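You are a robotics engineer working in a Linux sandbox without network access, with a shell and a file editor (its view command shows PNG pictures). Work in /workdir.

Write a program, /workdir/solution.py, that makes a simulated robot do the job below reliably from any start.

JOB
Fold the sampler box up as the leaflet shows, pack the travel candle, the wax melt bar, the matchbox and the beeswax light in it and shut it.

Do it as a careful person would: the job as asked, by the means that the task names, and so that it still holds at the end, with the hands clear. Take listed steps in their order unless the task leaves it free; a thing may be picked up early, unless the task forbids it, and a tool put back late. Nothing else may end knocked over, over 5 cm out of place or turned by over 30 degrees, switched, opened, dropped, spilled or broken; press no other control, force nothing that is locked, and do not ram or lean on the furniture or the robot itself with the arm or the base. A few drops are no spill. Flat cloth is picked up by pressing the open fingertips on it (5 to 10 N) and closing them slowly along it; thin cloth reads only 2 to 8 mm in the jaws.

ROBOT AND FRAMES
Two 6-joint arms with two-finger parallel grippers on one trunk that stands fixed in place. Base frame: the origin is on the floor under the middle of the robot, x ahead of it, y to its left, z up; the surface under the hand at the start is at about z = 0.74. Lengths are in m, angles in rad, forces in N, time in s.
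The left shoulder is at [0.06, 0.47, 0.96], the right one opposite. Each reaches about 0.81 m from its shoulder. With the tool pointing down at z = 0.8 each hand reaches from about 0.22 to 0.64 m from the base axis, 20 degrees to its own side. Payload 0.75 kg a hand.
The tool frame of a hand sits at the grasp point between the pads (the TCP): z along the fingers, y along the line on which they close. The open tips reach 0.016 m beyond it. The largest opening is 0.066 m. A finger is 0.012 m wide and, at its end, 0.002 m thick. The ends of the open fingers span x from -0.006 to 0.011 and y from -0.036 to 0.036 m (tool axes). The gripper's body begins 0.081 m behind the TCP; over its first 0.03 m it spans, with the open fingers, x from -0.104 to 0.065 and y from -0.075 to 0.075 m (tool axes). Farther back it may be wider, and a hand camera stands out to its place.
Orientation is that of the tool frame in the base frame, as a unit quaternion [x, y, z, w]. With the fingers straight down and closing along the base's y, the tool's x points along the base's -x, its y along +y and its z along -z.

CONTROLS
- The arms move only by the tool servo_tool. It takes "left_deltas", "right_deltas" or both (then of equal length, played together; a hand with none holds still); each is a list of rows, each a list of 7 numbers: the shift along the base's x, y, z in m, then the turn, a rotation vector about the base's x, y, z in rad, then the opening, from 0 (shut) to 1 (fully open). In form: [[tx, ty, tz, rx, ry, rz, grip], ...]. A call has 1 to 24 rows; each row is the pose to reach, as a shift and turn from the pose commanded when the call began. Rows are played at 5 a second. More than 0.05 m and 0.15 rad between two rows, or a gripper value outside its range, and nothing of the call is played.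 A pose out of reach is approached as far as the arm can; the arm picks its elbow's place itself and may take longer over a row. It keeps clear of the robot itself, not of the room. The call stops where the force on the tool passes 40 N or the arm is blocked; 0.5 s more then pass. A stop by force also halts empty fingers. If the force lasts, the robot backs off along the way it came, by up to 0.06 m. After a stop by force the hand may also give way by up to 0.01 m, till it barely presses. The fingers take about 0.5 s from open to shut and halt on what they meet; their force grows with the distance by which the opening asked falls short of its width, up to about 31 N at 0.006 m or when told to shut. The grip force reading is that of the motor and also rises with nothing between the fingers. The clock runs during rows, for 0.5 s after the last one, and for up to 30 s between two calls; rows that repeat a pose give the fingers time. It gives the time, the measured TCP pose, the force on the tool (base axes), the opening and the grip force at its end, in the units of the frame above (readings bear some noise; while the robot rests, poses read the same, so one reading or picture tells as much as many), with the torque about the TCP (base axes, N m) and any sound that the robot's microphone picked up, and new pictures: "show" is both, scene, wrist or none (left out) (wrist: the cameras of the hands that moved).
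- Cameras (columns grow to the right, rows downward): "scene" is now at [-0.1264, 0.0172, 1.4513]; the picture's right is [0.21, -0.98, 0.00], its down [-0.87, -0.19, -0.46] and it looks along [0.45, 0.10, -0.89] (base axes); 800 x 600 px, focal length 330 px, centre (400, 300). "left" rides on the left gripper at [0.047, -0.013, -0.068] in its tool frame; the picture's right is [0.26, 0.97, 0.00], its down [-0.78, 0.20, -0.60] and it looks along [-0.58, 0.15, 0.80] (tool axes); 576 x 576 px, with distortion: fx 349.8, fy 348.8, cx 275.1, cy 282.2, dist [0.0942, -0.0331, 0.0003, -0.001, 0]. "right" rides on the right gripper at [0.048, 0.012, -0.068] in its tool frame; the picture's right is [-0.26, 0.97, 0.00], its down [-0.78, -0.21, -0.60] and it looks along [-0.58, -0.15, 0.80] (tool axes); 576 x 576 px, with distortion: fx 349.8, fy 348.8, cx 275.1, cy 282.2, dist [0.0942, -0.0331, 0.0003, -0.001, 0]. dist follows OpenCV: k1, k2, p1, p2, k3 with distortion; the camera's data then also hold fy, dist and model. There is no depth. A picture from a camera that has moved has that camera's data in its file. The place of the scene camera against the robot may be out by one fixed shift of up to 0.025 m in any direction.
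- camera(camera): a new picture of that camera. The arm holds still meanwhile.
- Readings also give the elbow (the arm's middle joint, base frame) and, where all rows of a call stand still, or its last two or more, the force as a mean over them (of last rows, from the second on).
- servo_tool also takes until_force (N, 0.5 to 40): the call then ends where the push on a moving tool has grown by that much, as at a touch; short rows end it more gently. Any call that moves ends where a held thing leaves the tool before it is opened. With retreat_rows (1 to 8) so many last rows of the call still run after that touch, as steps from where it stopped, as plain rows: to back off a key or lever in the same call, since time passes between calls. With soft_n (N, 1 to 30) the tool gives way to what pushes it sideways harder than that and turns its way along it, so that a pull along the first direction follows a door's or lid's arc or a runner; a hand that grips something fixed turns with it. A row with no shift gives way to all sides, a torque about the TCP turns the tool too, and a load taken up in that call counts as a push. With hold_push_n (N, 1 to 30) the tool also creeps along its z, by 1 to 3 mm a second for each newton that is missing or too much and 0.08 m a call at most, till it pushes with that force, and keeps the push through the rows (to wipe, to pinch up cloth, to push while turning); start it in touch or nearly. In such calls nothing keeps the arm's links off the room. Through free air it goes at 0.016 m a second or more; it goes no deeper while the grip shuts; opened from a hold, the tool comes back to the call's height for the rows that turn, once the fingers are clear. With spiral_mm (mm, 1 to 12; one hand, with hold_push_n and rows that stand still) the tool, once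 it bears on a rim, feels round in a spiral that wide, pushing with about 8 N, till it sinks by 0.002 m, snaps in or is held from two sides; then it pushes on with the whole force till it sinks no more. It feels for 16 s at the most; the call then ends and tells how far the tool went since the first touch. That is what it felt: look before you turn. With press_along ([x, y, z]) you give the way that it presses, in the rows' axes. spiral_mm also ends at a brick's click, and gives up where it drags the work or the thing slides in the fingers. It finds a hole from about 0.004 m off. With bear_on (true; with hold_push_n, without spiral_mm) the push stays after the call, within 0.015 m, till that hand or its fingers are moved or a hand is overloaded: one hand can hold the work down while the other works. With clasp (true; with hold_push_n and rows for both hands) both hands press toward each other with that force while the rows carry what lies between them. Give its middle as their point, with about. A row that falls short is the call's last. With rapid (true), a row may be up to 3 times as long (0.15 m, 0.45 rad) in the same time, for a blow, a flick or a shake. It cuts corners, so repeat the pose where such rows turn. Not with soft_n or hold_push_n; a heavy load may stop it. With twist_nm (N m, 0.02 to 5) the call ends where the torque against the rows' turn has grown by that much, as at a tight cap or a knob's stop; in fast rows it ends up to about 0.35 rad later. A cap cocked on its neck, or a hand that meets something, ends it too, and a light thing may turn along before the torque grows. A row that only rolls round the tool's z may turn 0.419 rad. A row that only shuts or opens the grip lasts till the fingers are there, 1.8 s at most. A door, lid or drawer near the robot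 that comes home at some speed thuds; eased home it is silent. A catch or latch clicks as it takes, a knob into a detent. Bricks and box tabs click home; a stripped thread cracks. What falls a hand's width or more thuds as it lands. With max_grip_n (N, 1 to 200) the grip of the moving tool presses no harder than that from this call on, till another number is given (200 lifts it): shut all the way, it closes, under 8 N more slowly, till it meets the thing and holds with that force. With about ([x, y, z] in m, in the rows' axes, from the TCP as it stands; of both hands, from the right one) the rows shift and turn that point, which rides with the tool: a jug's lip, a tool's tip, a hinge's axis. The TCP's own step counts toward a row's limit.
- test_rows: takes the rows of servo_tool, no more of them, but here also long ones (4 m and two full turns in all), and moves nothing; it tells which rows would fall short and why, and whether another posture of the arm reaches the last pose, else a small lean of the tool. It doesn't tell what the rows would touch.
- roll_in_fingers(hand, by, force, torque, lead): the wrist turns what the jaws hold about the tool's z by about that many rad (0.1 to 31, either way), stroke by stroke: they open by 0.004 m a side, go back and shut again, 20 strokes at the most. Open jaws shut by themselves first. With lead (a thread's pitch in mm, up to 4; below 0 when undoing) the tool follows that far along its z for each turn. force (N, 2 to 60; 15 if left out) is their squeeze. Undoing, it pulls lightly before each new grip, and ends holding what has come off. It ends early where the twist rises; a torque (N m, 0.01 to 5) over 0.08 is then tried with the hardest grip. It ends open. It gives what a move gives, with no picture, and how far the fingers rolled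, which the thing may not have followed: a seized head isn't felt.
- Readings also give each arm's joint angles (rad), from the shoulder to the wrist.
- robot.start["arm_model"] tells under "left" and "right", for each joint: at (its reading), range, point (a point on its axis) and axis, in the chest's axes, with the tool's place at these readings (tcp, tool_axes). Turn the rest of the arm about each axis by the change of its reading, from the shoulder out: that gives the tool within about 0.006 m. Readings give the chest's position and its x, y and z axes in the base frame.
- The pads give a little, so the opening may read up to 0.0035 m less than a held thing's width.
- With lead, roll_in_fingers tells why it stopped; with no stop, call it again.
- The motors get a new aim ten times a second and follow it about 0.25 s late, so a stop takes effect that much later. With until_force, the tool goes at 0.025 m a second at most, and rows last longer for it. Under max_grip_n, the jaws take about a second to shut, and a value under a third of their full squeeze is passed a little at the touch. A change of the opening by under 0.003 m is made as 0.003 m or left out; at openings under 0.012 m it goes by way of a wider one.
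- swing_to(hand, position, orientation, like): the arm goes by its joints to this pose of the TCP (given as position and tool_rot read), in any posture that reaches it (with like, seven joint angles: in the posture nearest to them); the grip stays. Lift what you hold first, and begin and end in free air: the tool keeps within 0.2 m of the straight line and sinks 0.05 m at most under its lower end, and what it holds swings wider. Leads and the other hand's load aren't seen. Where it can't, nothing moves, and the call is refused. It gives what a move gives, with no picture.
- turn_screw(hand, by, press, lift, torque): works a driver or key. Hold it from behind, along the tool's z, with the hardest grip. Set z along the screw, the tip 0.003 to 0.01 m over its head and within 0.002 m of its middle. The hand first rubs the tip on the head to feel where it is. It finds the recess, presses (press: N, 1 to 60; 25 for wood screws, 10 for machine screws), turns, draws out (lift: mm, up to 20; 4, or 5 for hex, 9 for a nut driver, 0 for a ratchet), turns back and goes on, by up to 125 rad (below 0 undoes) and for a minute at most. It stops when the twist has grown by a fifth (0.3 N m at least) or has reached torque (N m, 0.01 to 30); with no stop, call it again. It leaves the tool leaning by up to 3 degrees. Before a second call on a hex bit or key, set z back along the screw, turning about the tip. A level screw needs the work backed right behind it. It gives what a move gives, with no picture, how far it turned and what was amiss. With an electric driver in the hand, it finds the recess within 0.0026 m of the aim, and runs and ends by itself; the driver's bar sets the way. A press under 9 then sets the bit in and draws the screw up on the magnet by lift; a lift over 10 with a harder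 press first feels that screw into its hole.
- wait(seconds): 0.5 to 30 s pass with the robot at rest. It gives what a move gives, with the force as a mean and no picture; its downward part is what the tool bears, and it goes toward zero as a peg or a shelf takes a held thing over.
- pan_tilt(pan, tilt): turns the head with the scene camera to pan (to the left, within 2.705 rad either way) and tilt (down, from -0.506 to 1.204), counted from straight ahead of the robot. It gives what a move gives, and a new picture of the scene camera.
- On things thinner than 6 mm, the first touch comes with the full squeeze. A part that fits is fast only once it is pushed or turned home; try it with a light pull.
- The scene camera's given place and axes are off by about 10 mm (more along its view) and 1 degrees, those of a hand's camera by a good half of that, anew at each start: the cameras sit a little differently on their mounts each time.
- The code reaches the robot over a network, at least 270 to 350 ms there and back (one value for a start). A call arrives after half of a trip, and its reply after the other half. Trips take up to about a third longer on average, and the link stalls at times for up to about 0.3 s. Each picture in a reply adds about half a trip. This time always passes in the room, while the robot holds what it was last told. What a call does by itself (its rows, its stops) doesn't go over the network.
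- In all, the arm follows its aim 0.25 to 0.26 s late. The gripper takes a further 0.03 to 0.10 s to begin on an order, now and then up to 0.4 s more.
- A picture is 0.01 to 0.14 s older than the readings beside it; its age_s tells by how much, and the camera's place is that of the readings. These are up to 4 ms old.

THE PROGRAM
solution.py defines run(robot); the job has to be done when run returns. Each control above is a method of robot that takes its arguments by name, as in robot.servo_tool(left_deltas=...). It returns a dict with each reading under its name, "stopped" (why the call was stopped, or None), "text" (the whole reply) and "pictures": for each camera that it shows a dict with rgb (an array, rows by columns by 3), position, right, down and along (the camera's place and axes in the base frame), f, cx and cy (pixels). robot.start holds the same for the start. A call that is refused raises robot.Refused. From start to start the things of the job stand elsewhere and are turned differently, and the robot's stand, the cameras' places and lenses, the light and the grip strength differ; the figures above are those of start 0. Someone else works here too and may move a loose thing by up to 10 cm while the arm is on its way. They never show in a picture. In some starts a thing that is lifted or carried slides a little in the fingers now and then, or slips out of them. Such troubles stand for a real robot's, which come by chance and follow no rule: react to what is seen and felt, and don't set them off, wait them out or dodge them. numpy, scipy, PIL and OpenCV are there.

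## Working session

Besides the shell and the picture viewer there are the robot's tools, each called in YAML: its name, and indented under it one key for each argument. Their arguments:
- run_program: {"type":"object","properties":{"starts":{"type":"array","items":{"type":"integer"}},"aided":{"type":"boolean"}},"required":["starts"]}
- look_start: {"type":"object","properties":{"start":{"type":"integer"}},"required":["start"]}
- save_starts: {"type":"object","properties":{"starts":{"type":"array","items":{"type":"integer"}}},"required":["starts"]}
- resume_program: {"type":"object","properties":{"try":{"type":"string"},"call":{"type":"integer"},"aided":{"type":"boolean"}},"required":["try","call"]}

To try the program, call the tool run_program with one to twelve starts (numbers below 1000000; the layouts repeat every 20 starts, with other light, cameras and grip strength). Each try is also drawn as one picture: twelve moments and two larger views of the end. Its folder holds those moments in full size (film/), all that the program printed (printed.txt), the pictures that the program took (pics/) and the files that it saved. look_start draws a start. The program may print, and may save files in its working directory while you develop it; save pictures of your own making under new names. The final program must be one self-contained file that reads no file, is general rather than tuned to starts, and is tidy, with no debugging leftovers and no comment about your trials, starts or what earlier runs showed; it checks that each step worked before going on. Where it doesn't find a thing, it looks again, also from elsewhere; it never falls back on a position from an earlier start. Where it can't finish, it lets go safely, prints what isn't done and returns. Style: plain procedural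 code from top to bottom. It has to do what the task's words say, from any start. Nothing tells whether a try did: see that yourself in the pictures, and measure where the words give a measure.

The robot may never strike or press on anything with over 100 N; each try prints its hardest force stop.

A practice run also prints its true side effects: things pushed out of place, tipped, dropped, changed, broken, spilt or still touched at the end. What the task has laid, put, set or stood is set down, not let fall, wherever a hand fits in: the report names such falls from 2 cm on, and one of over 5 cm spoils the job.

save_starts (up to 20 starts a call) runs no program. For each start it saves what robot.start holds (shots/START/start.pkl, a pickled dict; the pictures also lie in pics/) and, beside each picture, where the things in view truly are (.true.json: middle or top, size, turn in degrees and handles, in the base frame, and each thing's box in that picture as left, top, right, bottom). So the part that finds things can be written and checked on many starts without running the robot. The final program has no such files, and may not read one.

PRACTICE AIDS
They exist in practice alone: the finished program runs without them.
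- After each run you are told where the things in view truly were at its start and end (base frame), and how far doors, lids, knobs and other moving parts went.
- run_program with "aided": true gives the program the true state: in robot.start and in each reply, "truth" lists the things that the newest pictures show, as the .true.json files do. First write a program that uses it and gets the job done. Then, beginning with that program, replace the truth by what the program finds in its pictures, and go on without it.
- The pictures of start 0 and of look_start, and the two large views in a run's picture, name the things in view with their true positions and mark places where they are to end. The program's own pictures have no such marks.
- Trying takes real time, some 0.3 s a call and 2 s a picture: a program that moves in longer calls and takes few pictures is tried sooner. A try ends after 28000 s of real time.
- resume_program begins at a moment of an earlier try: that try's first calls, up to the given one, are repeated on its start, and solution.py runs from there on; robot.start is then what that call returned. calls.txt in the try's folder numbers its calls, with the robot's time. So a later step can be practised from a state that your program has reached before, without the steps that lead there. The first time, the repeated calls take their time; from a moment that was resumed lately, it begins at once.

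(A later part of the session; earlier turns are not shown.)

```bash
cd /workdir; cat dev/vis.py; cat dev/dbg.py
```

```text
from core import *

# ---------------------------------------------------------------- cameras

def project(view, points):
    """Pixels of points, for a view with its position p and axes R."""
    local = (np.asarray(points, float) - view["p"]) @ view["R"]
    depth = np.maximum(local[..., 2], 1e-3)
    x, y = local[..., 0] / depth, local[..., 1] / depth
    k1, k2, p1, p2, k3 = view["dist"]
    r2 = np.minimum(x * x + y * y, 1.8)
    gain = 1 + r2 * (k1 + r2 * (k2 + r2 * k3))
    x, y = x * gain + 2 * p1 * x * y + p2 * (r2 + 2 * x * x), y * gain + p1 * (r2 + 2 * y * y) + 2 * p2 * x * y
    return np.stack([x, y], -1) * view["focal"] + view["centre"]


def make_view(picture):
    rgb = cv2.GaussianBlur(picture["rgb"].astype(np.float32), (0, 0), 0.7)
    soft = cv2.GaussianBlur(rgb, (0, 0), 0.7)
    return dict(rgb=picture["rgb"], light=np.log(rgb.mean(2) + 12), grey=rgb.mean(2),
                warm=(soft[..., 0] - soft[..., 2]) / (soft[..., 0] + soft[..., 2] + 16),
                p=np.array(picture["position"], float), R=camera_axes(picture),
                focal=np.array([picture["f"], picture.get("fy", picture["f"])]), centre=np.array([picture["cx"], picture["cy"]]),
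                dist=np.array(picture.get("dist", np.zeros(5)), float))


def sample(image, pixels, outside=0.0):
    return map_coordinates(image, [pixels[..., 1], pixels[..., 0]], order=1, cval=outside)


def normals(view, points, along, outward):
    """Pixels of edge points and the edges' outward normals in the picture."""
    pixels = project(view, points)
    tangent = project(view, points + 5e-4 * along) - pixels
    normal = unit(np.c_[tangent[:, 1], -tangent[:, 0]] + 1e-9)
    away = project(view, points + 5e-4 * outward) - pixels
    return pixels, normal * np.where((normal * away).sum(1) < 0, -1.0, 1.0)[:, None]


def peak(score, offsets, reach):
    """Offset and height of each row's best peak, nearer ones preferred."""
    rows = np.arange(len(score))
    best = np.clip((score * np.exp(-(offsets / (1.3 * reach)) ** 2)).argmax(1), 2, len(offsets) - 3)
    height = score[rows, best]
    weight = np.stack([np.maximum(score[rows, best + k] - 0.5 * height, 0) for k in range(-2, 3)], 1) + 1e-9
    return offsets[best] + 0.5 * (weight @ np.arange(-2, 3)) / weight.sum(1), height


def finger_outline(width):
    """Points, directions and outward hints along the silhouette of both fingertips, in tool axes."""
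    rows = []
    for sign in (1, -1):
        y = width * 500
        for a, b, n in (([7.9, y + 2.1, 16], [13.2, y + 11.95, -9], 14), ([7.9, y, 16], [-2, y, 16], 7),
                        ([-2, y, 16], [-10.3, y + 2.1, -9], 14)):
            a, b = np.array(a) * [1, sign, 1], np.array(b) * [1, sign, 1]
            for point in np.linspace(a, b, n + 2)[1:-1]:
                rows.append(np.r_[point / 1000, unit(b - a), unit(point - [3, sign * (y + 3), 4])])
    rows = np.array(rows)
    return rows[:, :3], rows[:, 3:6], rows[:, 6:]


def fit_mount(view, width):
    """The camera's place on the hand, from the fingertips in its picture (view in tool axes)."""
    points, along, outward = finger_outline(width)

    def moved(x):
        return dict(view, p=view["p"] + x[3:], R=rot(x[:3]) @ view["R"])

    def contrast(pixels, normal, gap):
        inner, outer = sample(view["light"], pixels - gap * normal), sample(view["light"], pixels + gap * normal)
        return np.clip(outer - inner, -0.2, 0.6) * (inner < np.log(110))

    grid = np.stack(np.meshgrid(*[np.arange(-0.018, 0.0181, 0.0012)] * 3), -1).reshape(-1, 3)
    pixels, normal = normals(view, points, along, outward)
    votes = contrast(project(view, points[None, ::2] - grid[:, None]), normal[::2], 4).sum(1)
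    x = np.r_[0, 0, 0, grid[votes.argmax()]]
    for reach in (6, 4, 3, 2):
        pixels, normal = normals(moved(x), points, along, outward)
        offsets = np.arange(-reach - 1, reach + 1.1, 0.5)
        line = pixels[:, None] + normal[:, None] * offsets[:, None]
        offset, height = peak(sample(view["grey"], line + normal[:, None]) - sample(view["grey"], line - normal[:, None]), offsets, reach)
        found, good = pixels + normal * offset[:, None], height > 8
        result = least_squares(lambda x: np.r_[((project(moved(x), points) - found) * normal).sum(1)[good], x[:3] / 0.015],
                               x, loss="soft_l1", f_scale=0.5, x_scale=0.01)
        x = result.x
    agree = (np.abs(result.fun[:-3]) < 0.7).sum() / len(points)
    return (moved(x)["p"], moved(x)["R"]), agree


def block(near, far):
    """Points along the edges of a block between two rectangles, each given as x from, x to, y from, y to and z in mm."""
    ends = [[(x0, y0, z), (x1, y0, z), (x1, y1, z), (x0, y1, z)] for x0, x1, y0, y1, z in (near, far)]
    return np.linspace(*np.array(ends) / 1000, 10).reshape(-1, 3)


FINGER = [block((-2, 7.9, 0, 2.1, 16), (-26, 22, 5, 28, -50)), block((-24, 24, 4, 25, -44), (-30, 30, 4, 25, -56)),
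          block((-30, 30, 4, 25, -56), (-22, 22, 3, 24, -81))]
PALM = [block((-26, 26, -76, 76, -81), (-26, 26, -76, 76, -108)), block((-48, 28, -28, 28, -92), (-48, 28, -28, 28, -200)),
        block((26, 65, -24, 24, -76), (26, 65, -24, 24, -102)), block((-130, -48, -22, 22, -100), (-130, -48, -22, 22, -148))]


def arm_parts(hand, fingers_only=False):
    """Convex pieces that cover an arm, as points in the base frame."""
    q, half = joints(hand), S["reply"][hand + "_width"] / 2
    p, R = true_pose(hand, q)
    parts = [(points + [0, half, 0]) * [1, s, 1] for points in FINGER for s in (1, -1)]
    parts = [p + points @ R.T for points in parts + ([] if fingers_only else PALM)]
    shoulder, elbow, wrist = forward(hand, q)[2][[1, 2, 4]]
    cube = block((-40, 40, -40, 40, -40), (-40, 40, -40, 40, 40))
    return parts + ([] if fingers_only else [np.vstack([cube + a, cube + b]) for a, b in ((shoulder, elbow), (elbow, wrist))])


def hand_view(hand, fresh=True):
    """A picture of a hand's camera, placed by the calibrated mount and pose."""
    if fresh:
        call("camera", camera=hand)
    view = make_view(S["reply"]["pictures"][hand])
    given_p, given_R = S["given"][hand]
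    if hand not in S["mount"]:
        mount, agree = fit_mount(dict(view, p=given_p, R=given_R), S["reply"][hand + "_width"])
        if agree < 0.8:
            raise Failed(f"the {hand} camera does not show the fingertips clearly")
        S["mount"][hand] = mount
    R = view["R"] @ given_R.T
    p, R = view["p"] - R @ given_p + S["shift"][hand], S["twist"][hand] @ R
    view.update(p=p + R @ S["mount"][hand][0], R=R @ S["mount"][hand][1], tcp=p)
    return view


# ---------------------------------------------------------------- the box

# The box frame lies on the table under the middle of the bottom: y points to the lid, z up.
CARD = 0.0028
SIDE_X, WALL_Y, EAR_Y, WALL_TOP, LID_Y, FLAP_Y, WING_X = 0.0864, 0.0815, 0.0782, 0.1308, 0.1306, 0.2835, 0.0821
SIDE_HEIGHT, WALL_WIDTH = 0.0496, 0.0068


def make_panels():
    """Each panel's parent, hinge point, hinge axis and outline in the flat blank (parents first)."""
    def mirrored(half):
        return half + [(-x, y) for x, y in half[::-1]]

    panels = {
        "bottom": (None, (0, 0), (1, 0), mirrored([(86.4, -81.5), (86.4, 81.5)])),
        "front": ("bottom", (0, -81.5), (-1, 0), mirrored([(88.2, -130.8), (88.2, -85.5), (86.4, -81.5)])),
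        "top": ("front", (0, -130.8), (-1, 0), mirrored([(86, -137.6), (88.2, -130.8)])),
        "inner": ("top", (0, -137.6), (-1, 0), mirrored([(30.1, -185.8), (32.1, -188.8), (63.3, -188.8), (65.3, -185.8),
                                                       (81.2, -185.8), (84.2, -137.6)])),
        "back": ("bottom", (0, 81.5), (1, 0), mirrored([(86.7, 81.5), (86.7, 130.6)])),
        "lid": ("back", (0, 130.6), (1, 0), mirrored([(82.1, 130.6), (82.1, 283.5)])),
        "flap": ("lid", (0, 283.5), (1, 0), mirrored([(77.8, 283.5), (65.7, 324.9)])),
    }
    for s in (1, -1):
        for name, parent, point, axis, outline in (
                ("side", "bottom", (86.4, 0), (0, -s), [(86.4, -78.2), (136, -78.2), (136, 78.2), (86.4, 78.2)]),
                ("front ear", ("side", s), (0, -78.2), (-1, 0), [(90.1, -139.4), (123.9, -139.4), (134.1, -119.4), (134.1, -78.2), (90.1, -78.2)]),
                ("back ear", ("side", s), (0, 78.2), (1, 0), [(90.1, 78.2), (134.1, 78.2), (134.1, 114.6), (124, 134.5), (90.1, 134.5)]),
                ("wing", "lid", (82.1, 0), (0, -s), [(82.1, 136), (90, 138.2), (96, 141.9), (106.8, 152.7), (115.8, 166.9), (123.3, 182.2),
                                                     (123.3, 261.3), (82.1, 277.8)])):
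            panels[name, s] = (parent, (s * point[0], point[1]), axis, [(s * x, y) for x, y in outline][::s])
    return {name: dict(parent=parent, point=np.r_[np.array(point) / 1000, CARD / 2], axis=np.r_[axis, 0.0], outline=np.array(outline) / 1000)
            for name, (parent, point, axis, outline) in panels.items()}


PANELS = make_panels()
NAMES = list(PANELS)


def make_edges():
    """Points along all panel edges: panel, the panel whose hinge the edge is (or -1), place, direction."""
    slots = [np.array([(s * 29.3, -78.2), (s * 29.3, -73.6), (s * 66.1, -73.6), (s * 66.1, -78.2)][::s]) / 1000 for s in (1, -1)]
    rows = []
    for index, name in enumerate(NAMES):
        hinges = [k for k, other in enumerate(NAMES) if k and (other == name or PANELS[other]["parent"] == name)]
        for outline in [PANELS[name]["outline"]] + (slots if name == "bottom" else []):
            for a, b in zip(outline, np.roll(outline, -1, 0)):
                n = max(1, int(np.linalg.norm(b - a) / 0.003))
                for k in range(n):
                    point = a + (b - a) * (k + 0.5) / n
                    on = [h for h in hinges if abs(np.cross(PANELS[NAMES[h]]["axis"], np.r_[point, 0] - PANELS[NAMES[h]]["point"])[2]) < 2e-4]
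                    rows.append((index, on[0] if on else -1, *point, CARD / 2, *unit(b - a), 0))
    rows = np.array(rows)
    return rows[:, 0].astype(int), rows[:, 1].astype(int), rows[:, 2:5], rows[:, 5:8]


EDGES = make_edges()


def box_frame():
    x, y, yaw = S["box"]
    return np.array([x, y, TABLE]), rot([0, 0, yaw])


def fold(angles):
    """Rotation and shift of every panel from the flat blank into the base frame."""
    origin, axes = box_frame()
    frames = {None: (axes, origin)}
    for name, panel in PANELS.items():
        R, t = frames[panel["parent"]]
        step = rot(panel["axis"] * np.radians(angles.get(name, 0.0)))
        frames[name] = (R @ step, t + R @ (panel["point"] - step @ panel["point"]))
    return np.array([frames[name][0] for name in NAMES]), np.array([frames[name][1] for name in NAMES])


def hidden(eye, points, own, frames):
    """Which points lie behind another panel."""
    covered = np.zeros(len(points), bool)
    for index, name in enumerate(NAMES):
        a, b = (eye - frames[1][index]) @ frames[0][index], (points - frames[1][index]) @ frames[0][index]
        face = CARD if a[2] > CARD / 2 else 0.0
        k = (face - a[2]) / (b[:, 2] - a[2] + 1e-12)
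        hit = a[:2] + k[:, None] * (b[:, :2] - a[:2])
        outline = cv2.convexHull(PANELS[name]["outline"].astype(np.float32))[:, 0]
        sides = unit(np.roll(outline, -1, 0) - outline)
        depth = (sides[:, 0] * (hit[:, 1:] - outline[:, 1]) - sides[:, 1] * (hit[:, :1] - outline[:, 0])).min(1)
        covered |= (own != index) & (k > 0) & (np.abs(b[:, 2] - face) > 0.001) & (k < 1) & (depth > -0.001)
    return covered


def visible_edges(view, angles):
    """The edges that a view should show: panel, place on the flat blank, pixel, normal, and whether a dark cut face lies beside."""
    panel, hinge, flat, along = EDGES
    frames = fold(angles)
    R, t = frames[0][panel], frames[1][panel]
    outward = np.cross(along, UP)
    sight = np.einsum("nij,ni->nj", R, view["p"] - t) - flat
    face = np.sign(sight[:, 2])
    bend = np.where(hinge < 0, 0.0, np.array([angles.get(name, 0.0) for name in NAMES])[hinge])
    inset = np.where(face > 0, np.tan(np.radians(np.clip(bend, 0, 110)) / 2), 0) * CARD / 2
    flat = flat + UP * (face * CARD / 2)[:, None] - outward * inset[:, None]
    points = np.einsum("nij,nj->ni", R, flat) + t
    pixels, normal = normals(view, points, np.einsum("nij,nj->ni", R, along), np.einsum("nij,nj->ni", R, outward))
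    distance = np.linalg.norm(sight, axis=1)
    cut = (hinge < 0) & ((sight * outward).sum(1) / distance ** 2 * CARD * view["focal"][0] > 0.8)
    size = np.array(view["grey"].shape[::-1])
    keep = ((hinge < 0) | (bend > 25)) & (np.abs(sight[:, 2]) > 0.1 * distance) & np.all((pixels > 4) & (pixels < size - 5), 1)
    keep &= ((points - view["p"]) @ view["R"][:, 2] > 0.02) & ~hidden(view["p"], points, panel, frames)
    return panel[keep], flat[keep], pixels[keep], normal[keep], cut[keep], hinge[keep] >= 0


def edge_score(view, pixels, normal, cut, gap=1.0):
    """How much the picture looks like the end of a card face at these pixels."""
    inner, outer = pixels - gap * normal, pixels + gap * normal
    step = sample(view["light"], inner, 4.5) - sample(view["light"], outer, 4.5)
    warm = sample(view["warm"], pixels - (gap + 1) * normal)
    score = np.where(cut, step, np.abs(step)) + 3 * np.maximum(warm - sample(view["warm"], outer + normal), 0)
    return score * (warm > view["card"]) * (sample(view["arm"], outer, 1.0) < 0.5)


def mark_arms(view, own=None):
    """Note where the robot covers the picture, and how warm the card's colour is at least."""
    mask = np.zeros(view["grey"].shape, np.uint8)
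    for hand in HANDS:
        for points in arm_parts(hand, hand == own):
            depth = (points - view["p"]) @ view["R"][:, 2]
            if (depth > 0.006).sum() > 2:
                outline = cv2.convexHull(np.clip(project(view, points[depth > 0.006]), -9000, 9000).astype(np.int32))
                cv2.fillConvexPoly(mask, outline, 1)
                margin = 4 if hand == own else 3 + 0.008 * view["focal"][0] / max(depth.mean(), 0.08)
                cv2.polylines(mask, [outline], True, 1, int(2 * margin))
    view["arm"] = mask.astype(np.float32)
    warm = view["warm"][(mask == 0) & (view["grey"] > 50)]
    view["card"] = 0.35 * np.percentile(warm, 90) + 0.65 * min(0.03, np.percentile(warm, 10)) if len(warm) else 0.1


def corrected(view, x):
    """A view turned about its tool and shifted."""
    pivot, R = view.get("tcp", view["p"]), rot(x[:3])
    return dict(view, p=pivot + x[3:6] + R @ (view["p"] - pivot), R=R @ view["R"])


def fit_box(view, known, free, start, slack, reaches, ignore=()):
    """Fit the view's pose and some hinge angles to the card's edges.

    Returns the correction of the view (turn about the tool, shift), the angles and the share of edges found."""
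    prior = np.r_[0.01, 0.01, 0.01 + 3 * slack[1], slack[1], slack[1], slack[0], [10.0] * len(free)]

    def unpack(x):
        return corrected(view, x), {**known, **{name: known.get(name, 0.0) + change for name, change in zip(free, x[6:])}}

    x = np.r_[start[:6], np.zeros(len(free))]
    for reach in reaches:
        panel, flat, pixels, normal, cut, crease = visible_edges(*unpack(x))
        if len(panel) < 12:
            return x, dict(known), 0.0, {}
        offsets = np.arange(-reach - 1, reach + 1.1, 0.5)
        score = edge_score(view, pixels[:, None] + normal[:, None] * offsets[:, None], normal[:, None], cut[:, None])
        offset, height = peak(score, offsets, reach)
        found = pixels + normal * offset[:, None]
        weight = np.clip((height - 0.05) / 0.15, 0, 1) * np.where(crease, 0.4, 1.0) * ~np.isin(panel, ignore)

        def misfit(x):
            moved, angles = unpack(x)
            R, t = fold(angles)
            return ((project(moved, np.einsum("nij,nj->ni", R[panel], flat) + t[panel]) - found) * normal).sum(1)

        for _ in range(4):
            error = misfit(x)
            jac = np.stack([(misfit(x + d) - error) / 0.01 for d in np.diag(prior) * 0.01], 1)
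            w = weight / (1 + (error / (0.3 * reach)) ** 2) / (0.6 * reach) ** 2
            x = x - prior * np.linalg.solve(jac.T @ (jac * w[:, None]) + np.eye(len(x)), jac.T @ (w * error) + x / prior)
    clear = (sample(view["arm"], pixels) < 0.5) & ~crease & ~np.isin(panel, ignore)
    hit = clear & (weight > 0) & (np.abs(misfit(x)) < 1.2)
    seen = {name: (int(hit[panel == k].sum()), int(clear[panel == k].sum())) for k, name in enumerate(NAMES)}
    view["fit"] = (pixels, hit, clear)
    return x, unpack(x)[1], hit.sum() / max(clear.sum(), 20), seen


def family(names):
    """Indices of these panels and of all that hang on them."""
    found = []
    for index, name in enumerate(NAMES):
        if name in names or (index and NAMES.index(PANELS[name]["parent"]) in found):
            found.append(index)
    return found


def scan_angle(view, angles, name, low, high):
    """The angle of one hinge that explains the picture best."""
    members, tried, votes = family([name]), np.arange(low, high + 0.1, 2.0), []
    for angle in tried:
        panel, _, pixels, normal, cut, crease = visible_edges(view, {**angles, name: angle})
        use = np.isin(panel, members) & ~crease & (sample(view["arm"], pixels) < 0.5)
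        line = pixels[use, None] + normal[use, None] * np.arange(-2.0, 2.1)[:, None]
        score = edge_score(view, line, normal[use, None], cut[use, None]).max(1, initial=0)
        votes.append((np.clip((score - 0.05) / 0.15, 0, 1) - 0.35).sum())
    return tried[np.argmax(votes)]


def look(hand, unknown=None, free=(), fresh=True, first=False, still=False):
    """Look at the box with a hand's camera and correct the box's place, its angles and the hand's pose.

    Unknown gives the range to search for hinges that may stand anywhere; free names those that are roughly known."""
    view, unknown = hand_view(hand, fresh), unknown or {}
    mark_arms(view, hand)
    slack, reaches = ((0.015, 0.015), (30, 22, 15, 10, 6, 4, 3, 2)) if first else ((0.004, 0.01), (24, 16, 10, 6, 4, 3, 2))
    x, angles, share, seen = fit_box(view, S["angles"], (), np.zeros(6), slack, reaches, family(unknown))
    for name, (low, high) in unknown.items():
        angles[name] = scan_angle(corrected(view, x), angles, name, low, high)
    free = list(unknown) + list(free)
    if free:
        x, angles, share, seen = fit_box(view, angles, free, x, slack, (8, 5, 3, 2))
    S["debug"](hand, view, x, angles, share, seen, free)
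    if share < 0.4:
        return None
    S["angles"] = angles
    twist, move_by = x[:3].copy(), x[3:6].copy()
    if not (first or still):
        centre = S["box"][:2] - view["tcp"][:2] - move_by[:2]
        S["box"] = np.r_[view["tcp"][:2] + rot([0, 0, -twist[2]])[:2, :2] @ centre, S["box"][2] - twist[2]]
        twist[2], move_by[:2] = 0, 0
    S["shift"][hand] = S["shift"][hand] + move_by
    S["twist"][hand] = rot(twist) @ S["twist"][hand]
    return seen
import pickle, os, glob, copy
from vis import *
def short(n): return n if isinstance(n,str) else n[0].replace('front ','f').replace('back ','b')+('+' if n[1]>0 else '-')
TRUE={'front':'front wall','top':'wall top','inner':'inner wall','back':'back wall','lid':'lid','flap':'lid flap'}
for s,w in ((1,'right'),(-1,'left')):
    TRUE.update({('side',s):w+' side',('front ear',s):w+' front ear',('back ear',s):w+' back ear',('wing',s):w+' lid wing'})
def fm(v,n=1): return '('+' '.join(f'{a:.{n}f}' for a in v)+')'
def truth():
    return {x['name'].replace('sampler box ',''):x for x in S['reply'].get('truth',[])}
def true_angles():
    t=truth(); A={k:t[v]['now'] for k,v in TRUE.items() if v in t}
    if 'top' not in A and 'inner' in A and 'front' in A and 'sampler box' in t:
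        keep=S['box']; S['box']=true_box(); c=np.array(t['inner wall']['centre']); ts=np.arange(-5,160,1.0); k=NAMES.index('inner')
        e=[np.linalg.norm((lambda R,T:R[k]@[0,-0.1617,CARD/2]+T[k])(*fold({**A,'top':a}))-c) for a in ts]; S['box']=keep; A['top']=ts[np.argmin(e)]
    return A
def true_box():
    t=truth().get('sampler box')
    return t and np.r_[t['centre'][:2],np.radians(t['yaw'])]
def tstr():
    t=truth()
    if not t: return ''
    b=t.get('sampler box',dict(centre=[0,0,0.741],yaw=0,tilt=0))
    return 'TRUE '+' '.join(f'{short(k)}={v:.0f}' for k,v in true_angles().items() if abs(v)>1.5 and (k not in S.get('shown',{}) or abs(S['shown'][k]-v)>1.5))+(S.setdefault('shown',{}).update(true_angles()) or '')+f" box={fm(np.array(b['centre'])*1000-[0,0,741],0)} {b['yaw']:.0f}"+(f" tilt={b['tilt']}" if b['tilt'] else '')
def debug(hand,view,x,angles,share,seen,free):
    print(f"#{S['calls']} look {hand[0]} {share:.2f} rot={fm(np.degrees(x[:3]))} d={fm(x[3:6]*1000)}",
          ' '.join(f'{short(k)}={angles[k]:.0f}{list(seen.get(k,()))}' for k in free),tstr())
    im=(255*(view['rgb'][:,:,::-1]/255.)**0.8).astype(np.uint8).copy()
    cv2.drawContours(im,cv2.findContours(view['arm'].astype(np.uint8),cv2.RETR_LIST,cv2.CHAIN_APPROX_NONE)[0],-1,(255,0,255),1)
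    if 'fit' in view:
        for u,h,c in zip(*view['fit']): cv2.circle(im,tuple(u.round().astype(int)),1,(0,200,0) if h else (0,0,255) if c else (255,128,0),-1)
    cv2.imwrite(f"fit{S['calls']:03d}{hand[0]}.jpg",im)
    keep={k:v for k,v in view.items() if k in('rgb','p','R','focal','centre','dist','tcp')}; keep['arm']=view['arm'].astype(np.uint8); keep['card']=view['card']
    os.makedirs('views',exist_ok=True)
    pickle.dump((keep,dict(S['angles']),S['box'].copy(),free,true_angles(),true_box()),open(f"views/{S['calls']:03d}{hand[0]}.pkl",'wb'))
def inbox(p):
    o,B=box_frame(); return fm((p-o)@B*1000)
def rep(h,tag=''):
    if tag in S.get("quiet",()) or (h in S['holding'] and not S.get('loud')): return
    r=S['reply']; p,R=pose(h); g=goal(h)
    tip=p+R@S.get('off',{}).get(h,[0.003,0,0.016])
    print(f"#{S['calls']} {tag} {h[0]} tip={inbox(tip)} miss={fm(S['miss'].get(h,np.zeros(3))@box_frame()[1]*1000)} F={fm(np.array(r[h+'_contact_force'])@box_frame()[1],0)} w={r[h+'_width']*1000:.1f}",
          [l for l in r['text'].split('\n') if not l.startswith(('left_','right_','chest','head','time')) and 'joints allow' not in l and not l.startswith('stop')] or '', tstr() if h not in S['holding'] and S.get('show') else '')
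def save(tag):
    pickle.dump({k:v for k,v in S.items() if k not in('robot','reply','debug','rep','note')},open(f"state_{tag}.pkl",'wb'))
    print(f"== saved {tag} at call {S['calls']} t={S['reply']['time']}")
def restore(robot,run,tag):
    S.update(pickle.load(open(glob.glob(f'/workdir/runs/{run}*')[0]+f'/state_{tag}.pkl','rb')))
    S.update(robot=robot,reply=robot.start,debug=debug); S.setdefault('holding',{})
```

```bash
cd /workdir; cat dev/clear.py; cat dev/t16.py; cat dev/mont.py; cat dev/last.sh; ls runs | tail -20; ls runs/068_start2 runs/068_start2/film; cat runs/068_start2/printed.txt; cat runs/067_start2/printed.txt; cat shots/2/pics/000_scene.true.json | head -c 3500
```

```text
"""dev only: clearances and dry runs"""
from act import *
import core,vis,act,pickle
from scipy.spatial import cKDTree
def _hull(A,B,n=14):
    A,B=np.array(A,float),np.array(B,float); out=[]
    for k in np.linspace(0,1,n):
        Q=A+(B-A)*k
        for a,b in zip(Q,np.roll(Q,-1,0)): out+=list(np.linspace(a,b,max(2,int(np.linalg.norm(b-a)/6)+1)))
    return np.array(out)
def _box(x0,x1,y0,y1,z0,z1):
    g=[np.linspace(a,b,int(abs(b-a)/7)+2) for a,b in((x0,x1),(y0,y1),(z0,z1))]
    P=np.stack(np.meshgrid(*g,indexing='ij'),-1); m=np.ones(P.shape[:3],bool); m[1:-1,1:-1,1:-1]=False; return P[m]
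_rect=lambda x0,x1,y0,y1,z:[(x0,y0,z),(x1,y0,z),(x1,y1,z),(x0,y1,z)]
FINGER=np.vstack([_hull(_rect(-2,7.9,0,2.1,16),_rect(-29,28,4,24,-56),19),_hull(_rect(-29,28,4,24,-56),_rect(-22,22,3,23,-81),5)])
BODY={'rail':_box(-26,26,-76,76,-108,-81),'plate':_box(-44,-26,-30,30,-110,-92),'motor':_box(-48,14,-20,20,-146,-108),
 'cam':np.vstack([_box(40,65,-24,24,-102,-76),_box(26,45,-18,18,-100,-90)]),
 'd405':np.vstack([_hull([(-72,-22,-122),(-72,22,-122),(-88,22,-148),(-88,-22,-148)],[(-112,-22,-100),(-112,22,-100),(-130,22,-128),(-130,-22,-128)],8),_box(-75,-48,-20,20,-146,-122)]),
 'wrist':_box(-28,28,-28,28,-200,-146)}
def cloud(hand,q,grip):
    p,R=true_pose(hand,q); pts=forward(hand,q)[2]; w=grip*OPENING*500
    parts={'finger':np.vstack([(FINGER+[0,w,0])*[1,s,1] for s in(1,-1)]),**BODY}
    out={k:p+v/1000@R.T for k,v in parts.items()}
    a=unit(pts[2]-pts[4]); u=unit(np.cross(a,UP)); v=np.cross(a,u)
    out['forearm']=np.array([pts[4]+a*t+0.033*(u*np.cos(k)+v*np.sin(k)) for t in np.arange(0,0.2,0.015) for k in np.arange(0,6.28,0.5)])
    return out
def panel_dist(P,angles):
    R,t=fold(angles); best=(9,None)
    for i,n in enumerate(NAMES):
        L=(P-t[i])@R[i]; o=cv2.convexHull(PANELS[n]['outline'].astype(np.float32))[:,0]; sd=unit(np.roll(o,-1,0)-o)
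        d=-(sd[:,0]*(L[:,1:2]-o[:,1])-sd[:,1]*(L[:,:1]-o[:,0])).min(1); z=np.abs(L[:,2]-CARD/2)-CARD/2
        dist=np.where((d>0)|(z>0),np.hypot(np.maximum(d,0),np.maximum(z,0)),np.maximum(d,z)).min()
        if dist<best[0]: best=(dist,n)
    return best
def clearance(qs,grips,angles):
    C={h:cloud(h,qs[h],grips[h]) for h in HANDS}; out={}
    lab={h:np.array([k for k,v in C[h].items() for _ in v]) for h in HANDS}; A,B=[np.vstack(list(C[h].values())) for h in HANDS]
    d,i=cKDTree(B).query(A,distance_upper_bound=0.06); k=d.argmin()
    out['hands']=(min(d[k],0.06),f"{lab['left'][k]}/{lab['right'][min(i[k],len(B)-1)]}")
    for h in HANDS:
        body=np.vstack([v for k,v in C[h].items() if k!='finger']); l=lab[h][len(C[h]['finger']):]; k=body[:,2].argmin()
        out['table '+h[0]]=(body[k,2]-TABLE,l[k]); low=body[body[:,2]<TABLE+0.26]
        if len(low): out['card '+h[0]]=panel_dist(low[::2],angles)
    return out
class Rb: pass
LOG=[]
def dry(start=2,box=(0.36,0.04,180),check=True):
    r=Rb(); r.start=pickle.load(open(f'/workdir/shots/{start}/start.pkl','rb')); begin(r)
    S.update(angles={},box=np.r_[box[:2],np.radians(box[2])],rep=lambda *a:None,note=lambda *a:None,miss={},check=check); LOG.clear()
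    n=1 if np.cos(S['box'][2])<0 else -1
    S.update(near=n,front=HANDS[n<0],back=HANDS[n>0])
    return S['front'],S['back'],n
def fake_drive(paths,touch=False,show=None,**o):
    rows=schedule(paths)
    for k,row in enumerate(rows):
        for h,st in row.items():
            S['command'][h],S['goal'][h],S['side'][h],S['grip'][h]=st
            q=S['goal'][h]; pts=forward(h,q)[2]; p,R=forward(h,q)[:2]
            LOG.append({'pitch '+h[0]:(abs(q[4]),''),'reach '+h[0]:(0.608-np.linalg.norm(pts[4]-pts[1]),''),'railx '+h[0]:(min((p+R@[0,y,-0.095])[0] for y in(-0.076,0.076)),'')})
        if S['check'] and (k%2==0 or k==len(rows)-1): LOG.append(clearance(S['goal'],S['grip'],S['angles']))
    return True
def patch():
    for m in (core,vis,act):
        m.drive=fake_drive; m.joints=lambda h:S['goal'][h] if h in S['goal'] else np.array(S['reply'][h+'_joint angles'])[JOINTS]; m.look=lambda *a,**k:{}; m.pose=goal
def summary(tag=''):
    worst={}
    for e in LOG:
        for k,v in e.items():
            if k not in worst or v[0]<worst[k][0]: worst[k]=v
    LOG.clear(); lim={'railx':0.21,'hands':0.03,'table':0.035,'card ':0.02,'pitch':0.45,'reach':0.03}
    print(tag,'|',' '.join(f"{k}={v[0]*(57.3 if k[0]=='p' else 1000):.0f}{'('+str(v[1])+')' if v[1] else ''}" for k,v in sorted(worst.items()) if v[0]<lim[k[:5]]))
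def V(*a): return np.array(a,float)/1000
def home(f,b):
    c=S['check']; S['check']=False
    fake_drive({f:between(goal(f),at(V(0,-190,145),slant(0,0,-Y))),b:between(goal(b),at(V(0,200,145),slant(0,0,Y)))}); LOG.clear(); S['check']=c
def record(hand,fn):
    """Joint states that a function takes a hand through."""
    out=[]; old=act.drive
    def d(paths,**o):
        for row in schedule(paths):
            for h,st in row.items():
                S['command'][h],S['goal'][h],S['side'][h],S['grip'][h]=st
                if h==hand: out.append((st[1],st[3]))
        return True
    for m in (core,vis,act): m.drive=d
    try: fn()
    finally:
        for m in (core,vis,act): m.drive=old
    return out
def margins(hand,states):
    r=min(0.608-np.linalg.norm(forward(hand,q)[2][4]-forward(hand,q)[2][1]) for q,g in states)
    low=[cloud(hand,q,g) for q,g in states[::2]]
    return f"reach={r*1000:.0f} pitch={min(abs(q[4]) for q,g in states)*57.3:.0f} railx={min(c['rail'][:,0].min() for c in low)*1000:.0f} wristx={min(forward(hand,q)[2][4][0] for q,g in states)*1000:.0f} table={min(np.vstack([v for k,v in c.items() if k!='finger'])[:,2].min() for c in low)*1000-740:.0f}"
def tree_of(hand,states): return cKDTree(np.vstack([np.vstack(list(cloud(hand,q,g).values()))[::2] for q,g in states[::2]+states[-1:]]))
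def best_holder(hand,tree,xs,ys,heads,tilts,angles_list=(),top=3,cost=lambda *a:0,opening=1,z=2.8):
    out=[]; q0=S['goal'][hand]
    for x in xs:
        for y in ys:
            for hd in heads:
                for t in tilts:
                    where=at(V(x,y,z),lean(hd,t),opening); q,short=solve(hand,q0,*where); q,short=solve(hand,q,*where)
                    if short>0.001: continue
                    pts=forward(hand,q)[2]; reach=0.608-np.linalg.norm(pts[4]-pts[1])
                    if reach<0.018 or abs(q[4])<0.3: continue
                    P=np.vstack(list(cloud(hand,q,opening).values()))[::2]; d=min(0.04,tree.query(P,distance_upper_bound=0.04)[0].min())
                    out.append([d*1000-cost(x,y,hd,t),d*1000,reach*1000,abs(q[4])*57.3,x,y,hd,t,P])
    out.sort(key=lambda r:-r[0]); k=0
    for r in out[:40]:
        P=r[-1]; P=P[P[:,2]>TABLE+0.012]; c=min([panel_dist(P,a)[0] for a in angles_list]+[0.04])
        if c<0.006: continue
        print('    holder',r[4:8],f'clear={r[1]:.0f} reach={r[2]:.0f} pitch={r[3]:.0f} card={c*1000:.0f}'); k+=1
        if k==top: break
def own(h): return 1 if h==S['back'] else -1
def park(*hands,z=130):
    for h in hands: act.travel(h,at(V(0,220*own(h),z),slant(0,-10*own(h),Y*own(h))),1)
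def T(tag,fn):
    keep={k:dict(S[k]) for k in('goal','command','side','grip')}
    try: fn(); summary(tag)
    except Failed as e: print(tag,e); LOG.clear(); S.update(keep)
import sys; sys.path.insert(0,'/workdir/dev')
import clear; from clear import *
clear.patch(); from act import *; import act
act.call=lambda *a,**k:None
for start in (2,1):
 for e0 in (-17,):
  for box,which in (((0.415,0.075),'front'),((0.415,-0.024),'front'),((0.415,-0.024),'back'),((0.40,-0.01),'back'),((0.40,-0.01),'front'),((0.39,0.0),'back'),((0.39,0.0),'front')):
    m=1 if start==2 else -1
    f,b,n=dry(start,(box[0],box[1]*m,180 if m>0 else 0),check=False); home(f,b); park(f,b); LOG.clear()
    S['angles']={('side',n):88,('side',-n):88,**{(e+' ear',s):e0 for e in('front','back') for s in(1,-1)}}
    h=f if which=='front' else b
    for s in (n,-n):
        T(f'{start} {e0} {box} {which} {"near" if s==n else "far"}',lambda:swing_ear(h,(which+' ear',s),150))
import sys,glob,cv2,numpy as np
# usage: mont.py rundir(or 'last') cols scale names...
d=sys.argv[1]
if d=='last': d=sorted(glob.glob('/workdir/runs/*'))[-1]
elif not d.startswith('/'): d=glob.glob('/workdir/runs/'+d+'*')[0]
cols=int(sys.argv[2]); sc=float(sys.argv[3]); names=sys.argv[4:]
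fs=[]
for n in names:
    if n.startswith('last'):
        fs+=sorted(glob.glob(d+'/pics/*.png'))[-int(n[4:]):]
    else: fs+=sorted(glob.glob(d+'/pics/'+n+'*.png')) or sorted(glob.glob(d+'/'+n+'*.png')) or sorted(glob.glob(d+'/'+n+'*.jpg'))
ims=[]
for f in fs:
    im=cv2.imread(f)
    if im.shape[:2]==(600,800): im=im[100:484,208:592]
    im=cv2.resize(im,(576,576),interpolation=cv2.INTER_CUBIC)
    im=(255*(im/255.)**0.75).astype(np.uint8)
    im=cv2.resize(im,None,fx=sc,fy=sc,interpolation=cv2.INTER_AREA if sc<1 else cv2.INTER_CUBIC)
    cv2.putText(im,f.split('/')[-1][:-4],(4,16),0,0.55,(0,255,255),2); ims.append(im)
while len(ims)%cols: ims.append(ims[0]*0)
cv2.imwrite('/workdir/pics/m.png',np.vstack([np.hstack(ims[r:r+cols]) for r in range(0,len(ims),cols)]))
cat $(ls -d /workdir/runs/* | tail -1)/printed.txt | cut -c1-${1:-200}
049_start2
050_start2
051_start2
052_start2
053_start2
054_start2
055_start2
056_start2
057_start2
058_start2
059_start2
060_start2
061_start2
062_start2
063_start2
064_start2
065_start2
066_start2
067_start2
068_start2
runs/068_start2:
calls.txt
film
film.png
pics
printed.txt
solution.py
state_b.pkl
state_z.pkl

runs/068_start2/film:
00_936s.png
01_936s.png
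02_964s.png
03_964s.png
04_964s.png
05_964s.png
06_967s.png
07_967s.png
08_967s.png
09_967s.png
10_967s.png
11_967s.png
#414 raised l tip=(7.2 -57.1 60.4) miss=(-3.3 -4.6 -4.8) F=(6 -9 4) w=66.0  TRUE front=90 fear+=90 box=(414 -26 0) 179
#415 roll l tip=(7.1 -57.5 33.5) miss=(-4.0 -5.9 -0.5) F=(6 -11 5) w=50.0  TRUE top=85 inner=19 box=(414 -26 0) 179
stopped: stopped in row 3 (left hand): the held thing left the tool; the commanded pose is now the measured one
#416 roll l tip=(6.7 -59.0 28.9) miss=(-4.0 -5.9 -0.5) F=(-3 3 4) w=45.9  TRUE top=94 box=(414 -26 0) 179
stopped: stopped in row 4 (left hand): the held thing left the tool; the commanded pose is now the measured one
#417 roll l tip=(8.1 -63.3 20.4) miss=(-4.0 -5.9 -0.5) F=(-2 2 2) w=26.5  TRUE top=98 inner=53 box=(416 -32 0) 178
#418 roll l tip=(10.1 -69.7 22.0) miss=(6.4 9.7 2.1) F=(4 1 -0) w=20.7  TRUE top=95 inner=65 box=(415 -29 1) 179
#419 roll l tip=(11.0 -71.5 21.8) miss=(7.2 10.4 2.1) F=(-8 17 -4) w=20.1  TRUE top=92 inner=69 box=(414 -27 1) 179
#420 roll l tip=(10.6 -71.8 21.8) miss=(1.8 11.3 17.1) F=(8 -4 17) w=19.4  TRUE top=88 inner=74 box=(414 -27 0) 179
    TRUE  box=(414 -27 0) 179
== saved b at call 421 t=963.8
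   released TRUE front=87 top=84 inner=61 box=(414 -27 0) 179
== saved z at call 423 t=966.6
#413 raised l tip=(5.4 -57.6 62.5) miss=(-5.1 -5.1 -2.8) F=(4 -8 3) w=66.0  TRUE front=90 fear+=90 box=(414 -26 0) 179
#414 roll l tip=(7.0 -59.3 32.5) miss=(-4.5 -5.2 0.8) F=(7 -11 6) w=46.6  TRUE top=88 inner=19 box=(414 -26 0) 179
stopped: stopped in row 6 (left hand): the held thing left the tool; the commanded pose is now the measured one
#415 roll l tip=(6.0 -65.1 21.5) miss=(-4.5 -5.2 0.8) F=(-6 6 4) w=34.7  TRUE top=98 inner=44 box=(414 -26 0) 179
#416 roll l tip=(5.2 -69.0 18.6) miss=(-9.1 -0.9 8.7) F=(5 -9 5) w=26.2 ['left hand out of reach, approached as far as the arm can: row 2 (row 2: the arm would meet the other arm; short by 0.006 m and 0.035 rad)'] TRUE inner=56 box=(415 -27 0) 179
#417 roll l tip=(7.0 -70.5 17.1) miss=(-7.3 0.9 8.7) F=(-3 0 11) w=22.8  TRUE top=90 inner=70 box=(415 -27 0) 179
#418 roll l tip=(6.8 -71.8 17.2) miss=(-7.5 2.7 10.3) F=(-3 1 12) w=20.1  TRUE top=82 inner=82 box=(415 -27 0) 179
    TRUE top=78 inner=87 box=(415 -27 0) 179
== saved b at call 419 t=959.4
   released TRUE front=77 top=67 inner=53 box=(411 -22 0) 180
stopped: stopped in row 6 (left hand): the arm was blocked (hand on something outside); the commanded pose is now the measured one
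#424 look l 0.32 rot=(0.0 -0.0 -0.4) d=(9.0 -9.7 -4.4)  TRUE front=52 top=58 inner=45 bear-=70 box=(404 -11 1) 180
== saved c at call 424 t=965.0
== saved z at call 424 t=965.0
{"time_s": 0.0, "things": [{"name": "sampler box", "centre": [0.409, 0.002, 0.741], "size": [0.173, 0.163, 0.003], "yaw": -174.0, "tilt": 0, "foot_top_z": [0.74, 0.743], "box": [283, 273, 366, 348]}, {"name": "travel candle", "centre": [0.472, -0.392, 0.75], "size": [0.054, 0.054, 0.021], "yaw": -117.0, "tilt": 0, "foot_top_z": [0.74, 0.761], "box": [451, 245, 471, 264]}, {"name": "sampler box inside", "top": [0.409, 0.0, 0.743], "size": [0.146, 0.126], "yaw": -174.0}, {"name": "wax melt bar", "centre": [0.298, -0.356, 0.749], "size": [0.075, 0.042, 0.019], "yaw": -61.0, "tilt": 0, "foot_top_z": [0.74, 0.759], "box": [458, 293, 491, 324]}, {"name": "matchbox", "centre": [0.671, -0.171, 0.748], "size": [0.053, 0.036, 0.017], "yaw": 128.0, "tilt": 0, "foot_top_z": [0.74, 0.757], "box": [356, 213, 376, 232]}, {"name": "beeswax light", "centre": [0.515, 0.232, 0.749], "size": [0.04, 0.046, 0.018], "yaw": 166.0, "tilt": 0, "foot_top_z": [0.74, 0.758], "box": [213, 285, 235, 302]}, {"name": "sampler box right side", "centre": [0.299, -0.009, 0.741], "moves": "turns", "axis": [-0.1, 0.99, 0.0], "pivot": [0.323, -0.007, 0.741], "now": 0.0, "shut_open": [90.0, 0.0], "box": [300, 325, 372, 365]}, {"name": "sampler box front wall", "centre": [0.398, 0.108, 0.741], "moves": "turns", "axis": [0.99, 0.1, 0.0], "pivot": [0.401, 0.083, 0.741], "now": -0.0, "shut_open": [90.0, 0.0], "box": [263, 291, 298, 355]}, {"name": "sampler box right front ear", "centre": [0.288, 0.098, 0.741], "handles": [[0.29, 0.121, 0.741]], "moves": "turns", "axis": [0.99, 0.1, 0.0], "pivot": [0.29, 0.068, 0.741], "now": -0.0, "shut_open":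 [90.0, 0.0], "box": [274, 348, 304, 371]}, {"name": "sampler box right lid wing", "centre": [0.33, -0.218, 0.741], "handles": [[0.317, -0.23, 0.741]], "moves": "turns", "axis": [-0.1, 0.99, 0.0], "pivot": [0.349, -0.213, 0.741], "now": 0.0, "shut_open": [90.0, 0.0], "box": [387, 298, 440, 323]}, {"name": "sampler box wall top", "centre": [0.396, 0.135, 0.741], "moves": "turns", "axis": [0.99, 0.1, 0.0], "pivot": [0.396, 0.132, 0.741], "now": -0.0, "shut_open": [90.0, 0.0], "box": [261, 298, 276, 355]}, {"name": "sampler box lid", "centre": [0.43, -0.204, 0.741], "moves": "turns", "axis": [-0.99, -0.1, 0.0], "pivot": [0.422, -0.128, 0.741], "now": 0.0, "shut_open": [90.0, 0.0], "box": [363, 253, 441, 317]}, {"name": "sampler box inner wall", "centre": [0.393, 0.163, 0.741], "handles": [[0.391, 0.179, 0.741]], "moves": "turns", "axis": [0.99, 0.1, 0.0], "pivot": [0.395, 0.139, 0.741], "now": 0.0, "shut_open": [90.0, 0.0], "box": [241, 298, 273, 361]}, {"name": "sampler box right back ear", "centre": [0.31, -0.114, 0.741], "handles": [[0.316, -0.135, 0.741]], "moves": "turns", "axis": [-0.99, -0.1, 0.0], "pivot": [0.306, -0.087, 0.741], "now": 0.0, "shut_open": [90.0, 0.0], "box": [365, 318, 392, 341]}, {"name": "sampler box back wall", "centre": [0.42, -0.104, 0.741], "moves": "turns", "axis": [-0.99, -0.1, 0.0], "pivot": [0.417, -0.079, 0.741], "now": -0.0, "shut_open": [90.0, 0.0], "box": [344, 268, 385, 324]}, {"name": "sampler box lid flap", "centre": [0.44, -0.3, 0.741], "handles": [[0.441, -0.313, 0.741]], "moves": "turns", "axis": [-0.99, -0.1, 0.0], "pivot": [0.438, -0.28, 0.741], "now": 0.0, "shut_open": [90.0, 0.0], "box": [415, 253, 452, 296]}]}
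```

```bash
cd /workdir; ls pics | head -50; ls -t runs/068_start2/pics | head
```

```text
m.png
m0.png
m1.png
467_left.json
467_left.png
473_left.json
473_left.png
473_right.json
473_right.png
474_left.json
474_left.png
474_right.json
474_right.png
```

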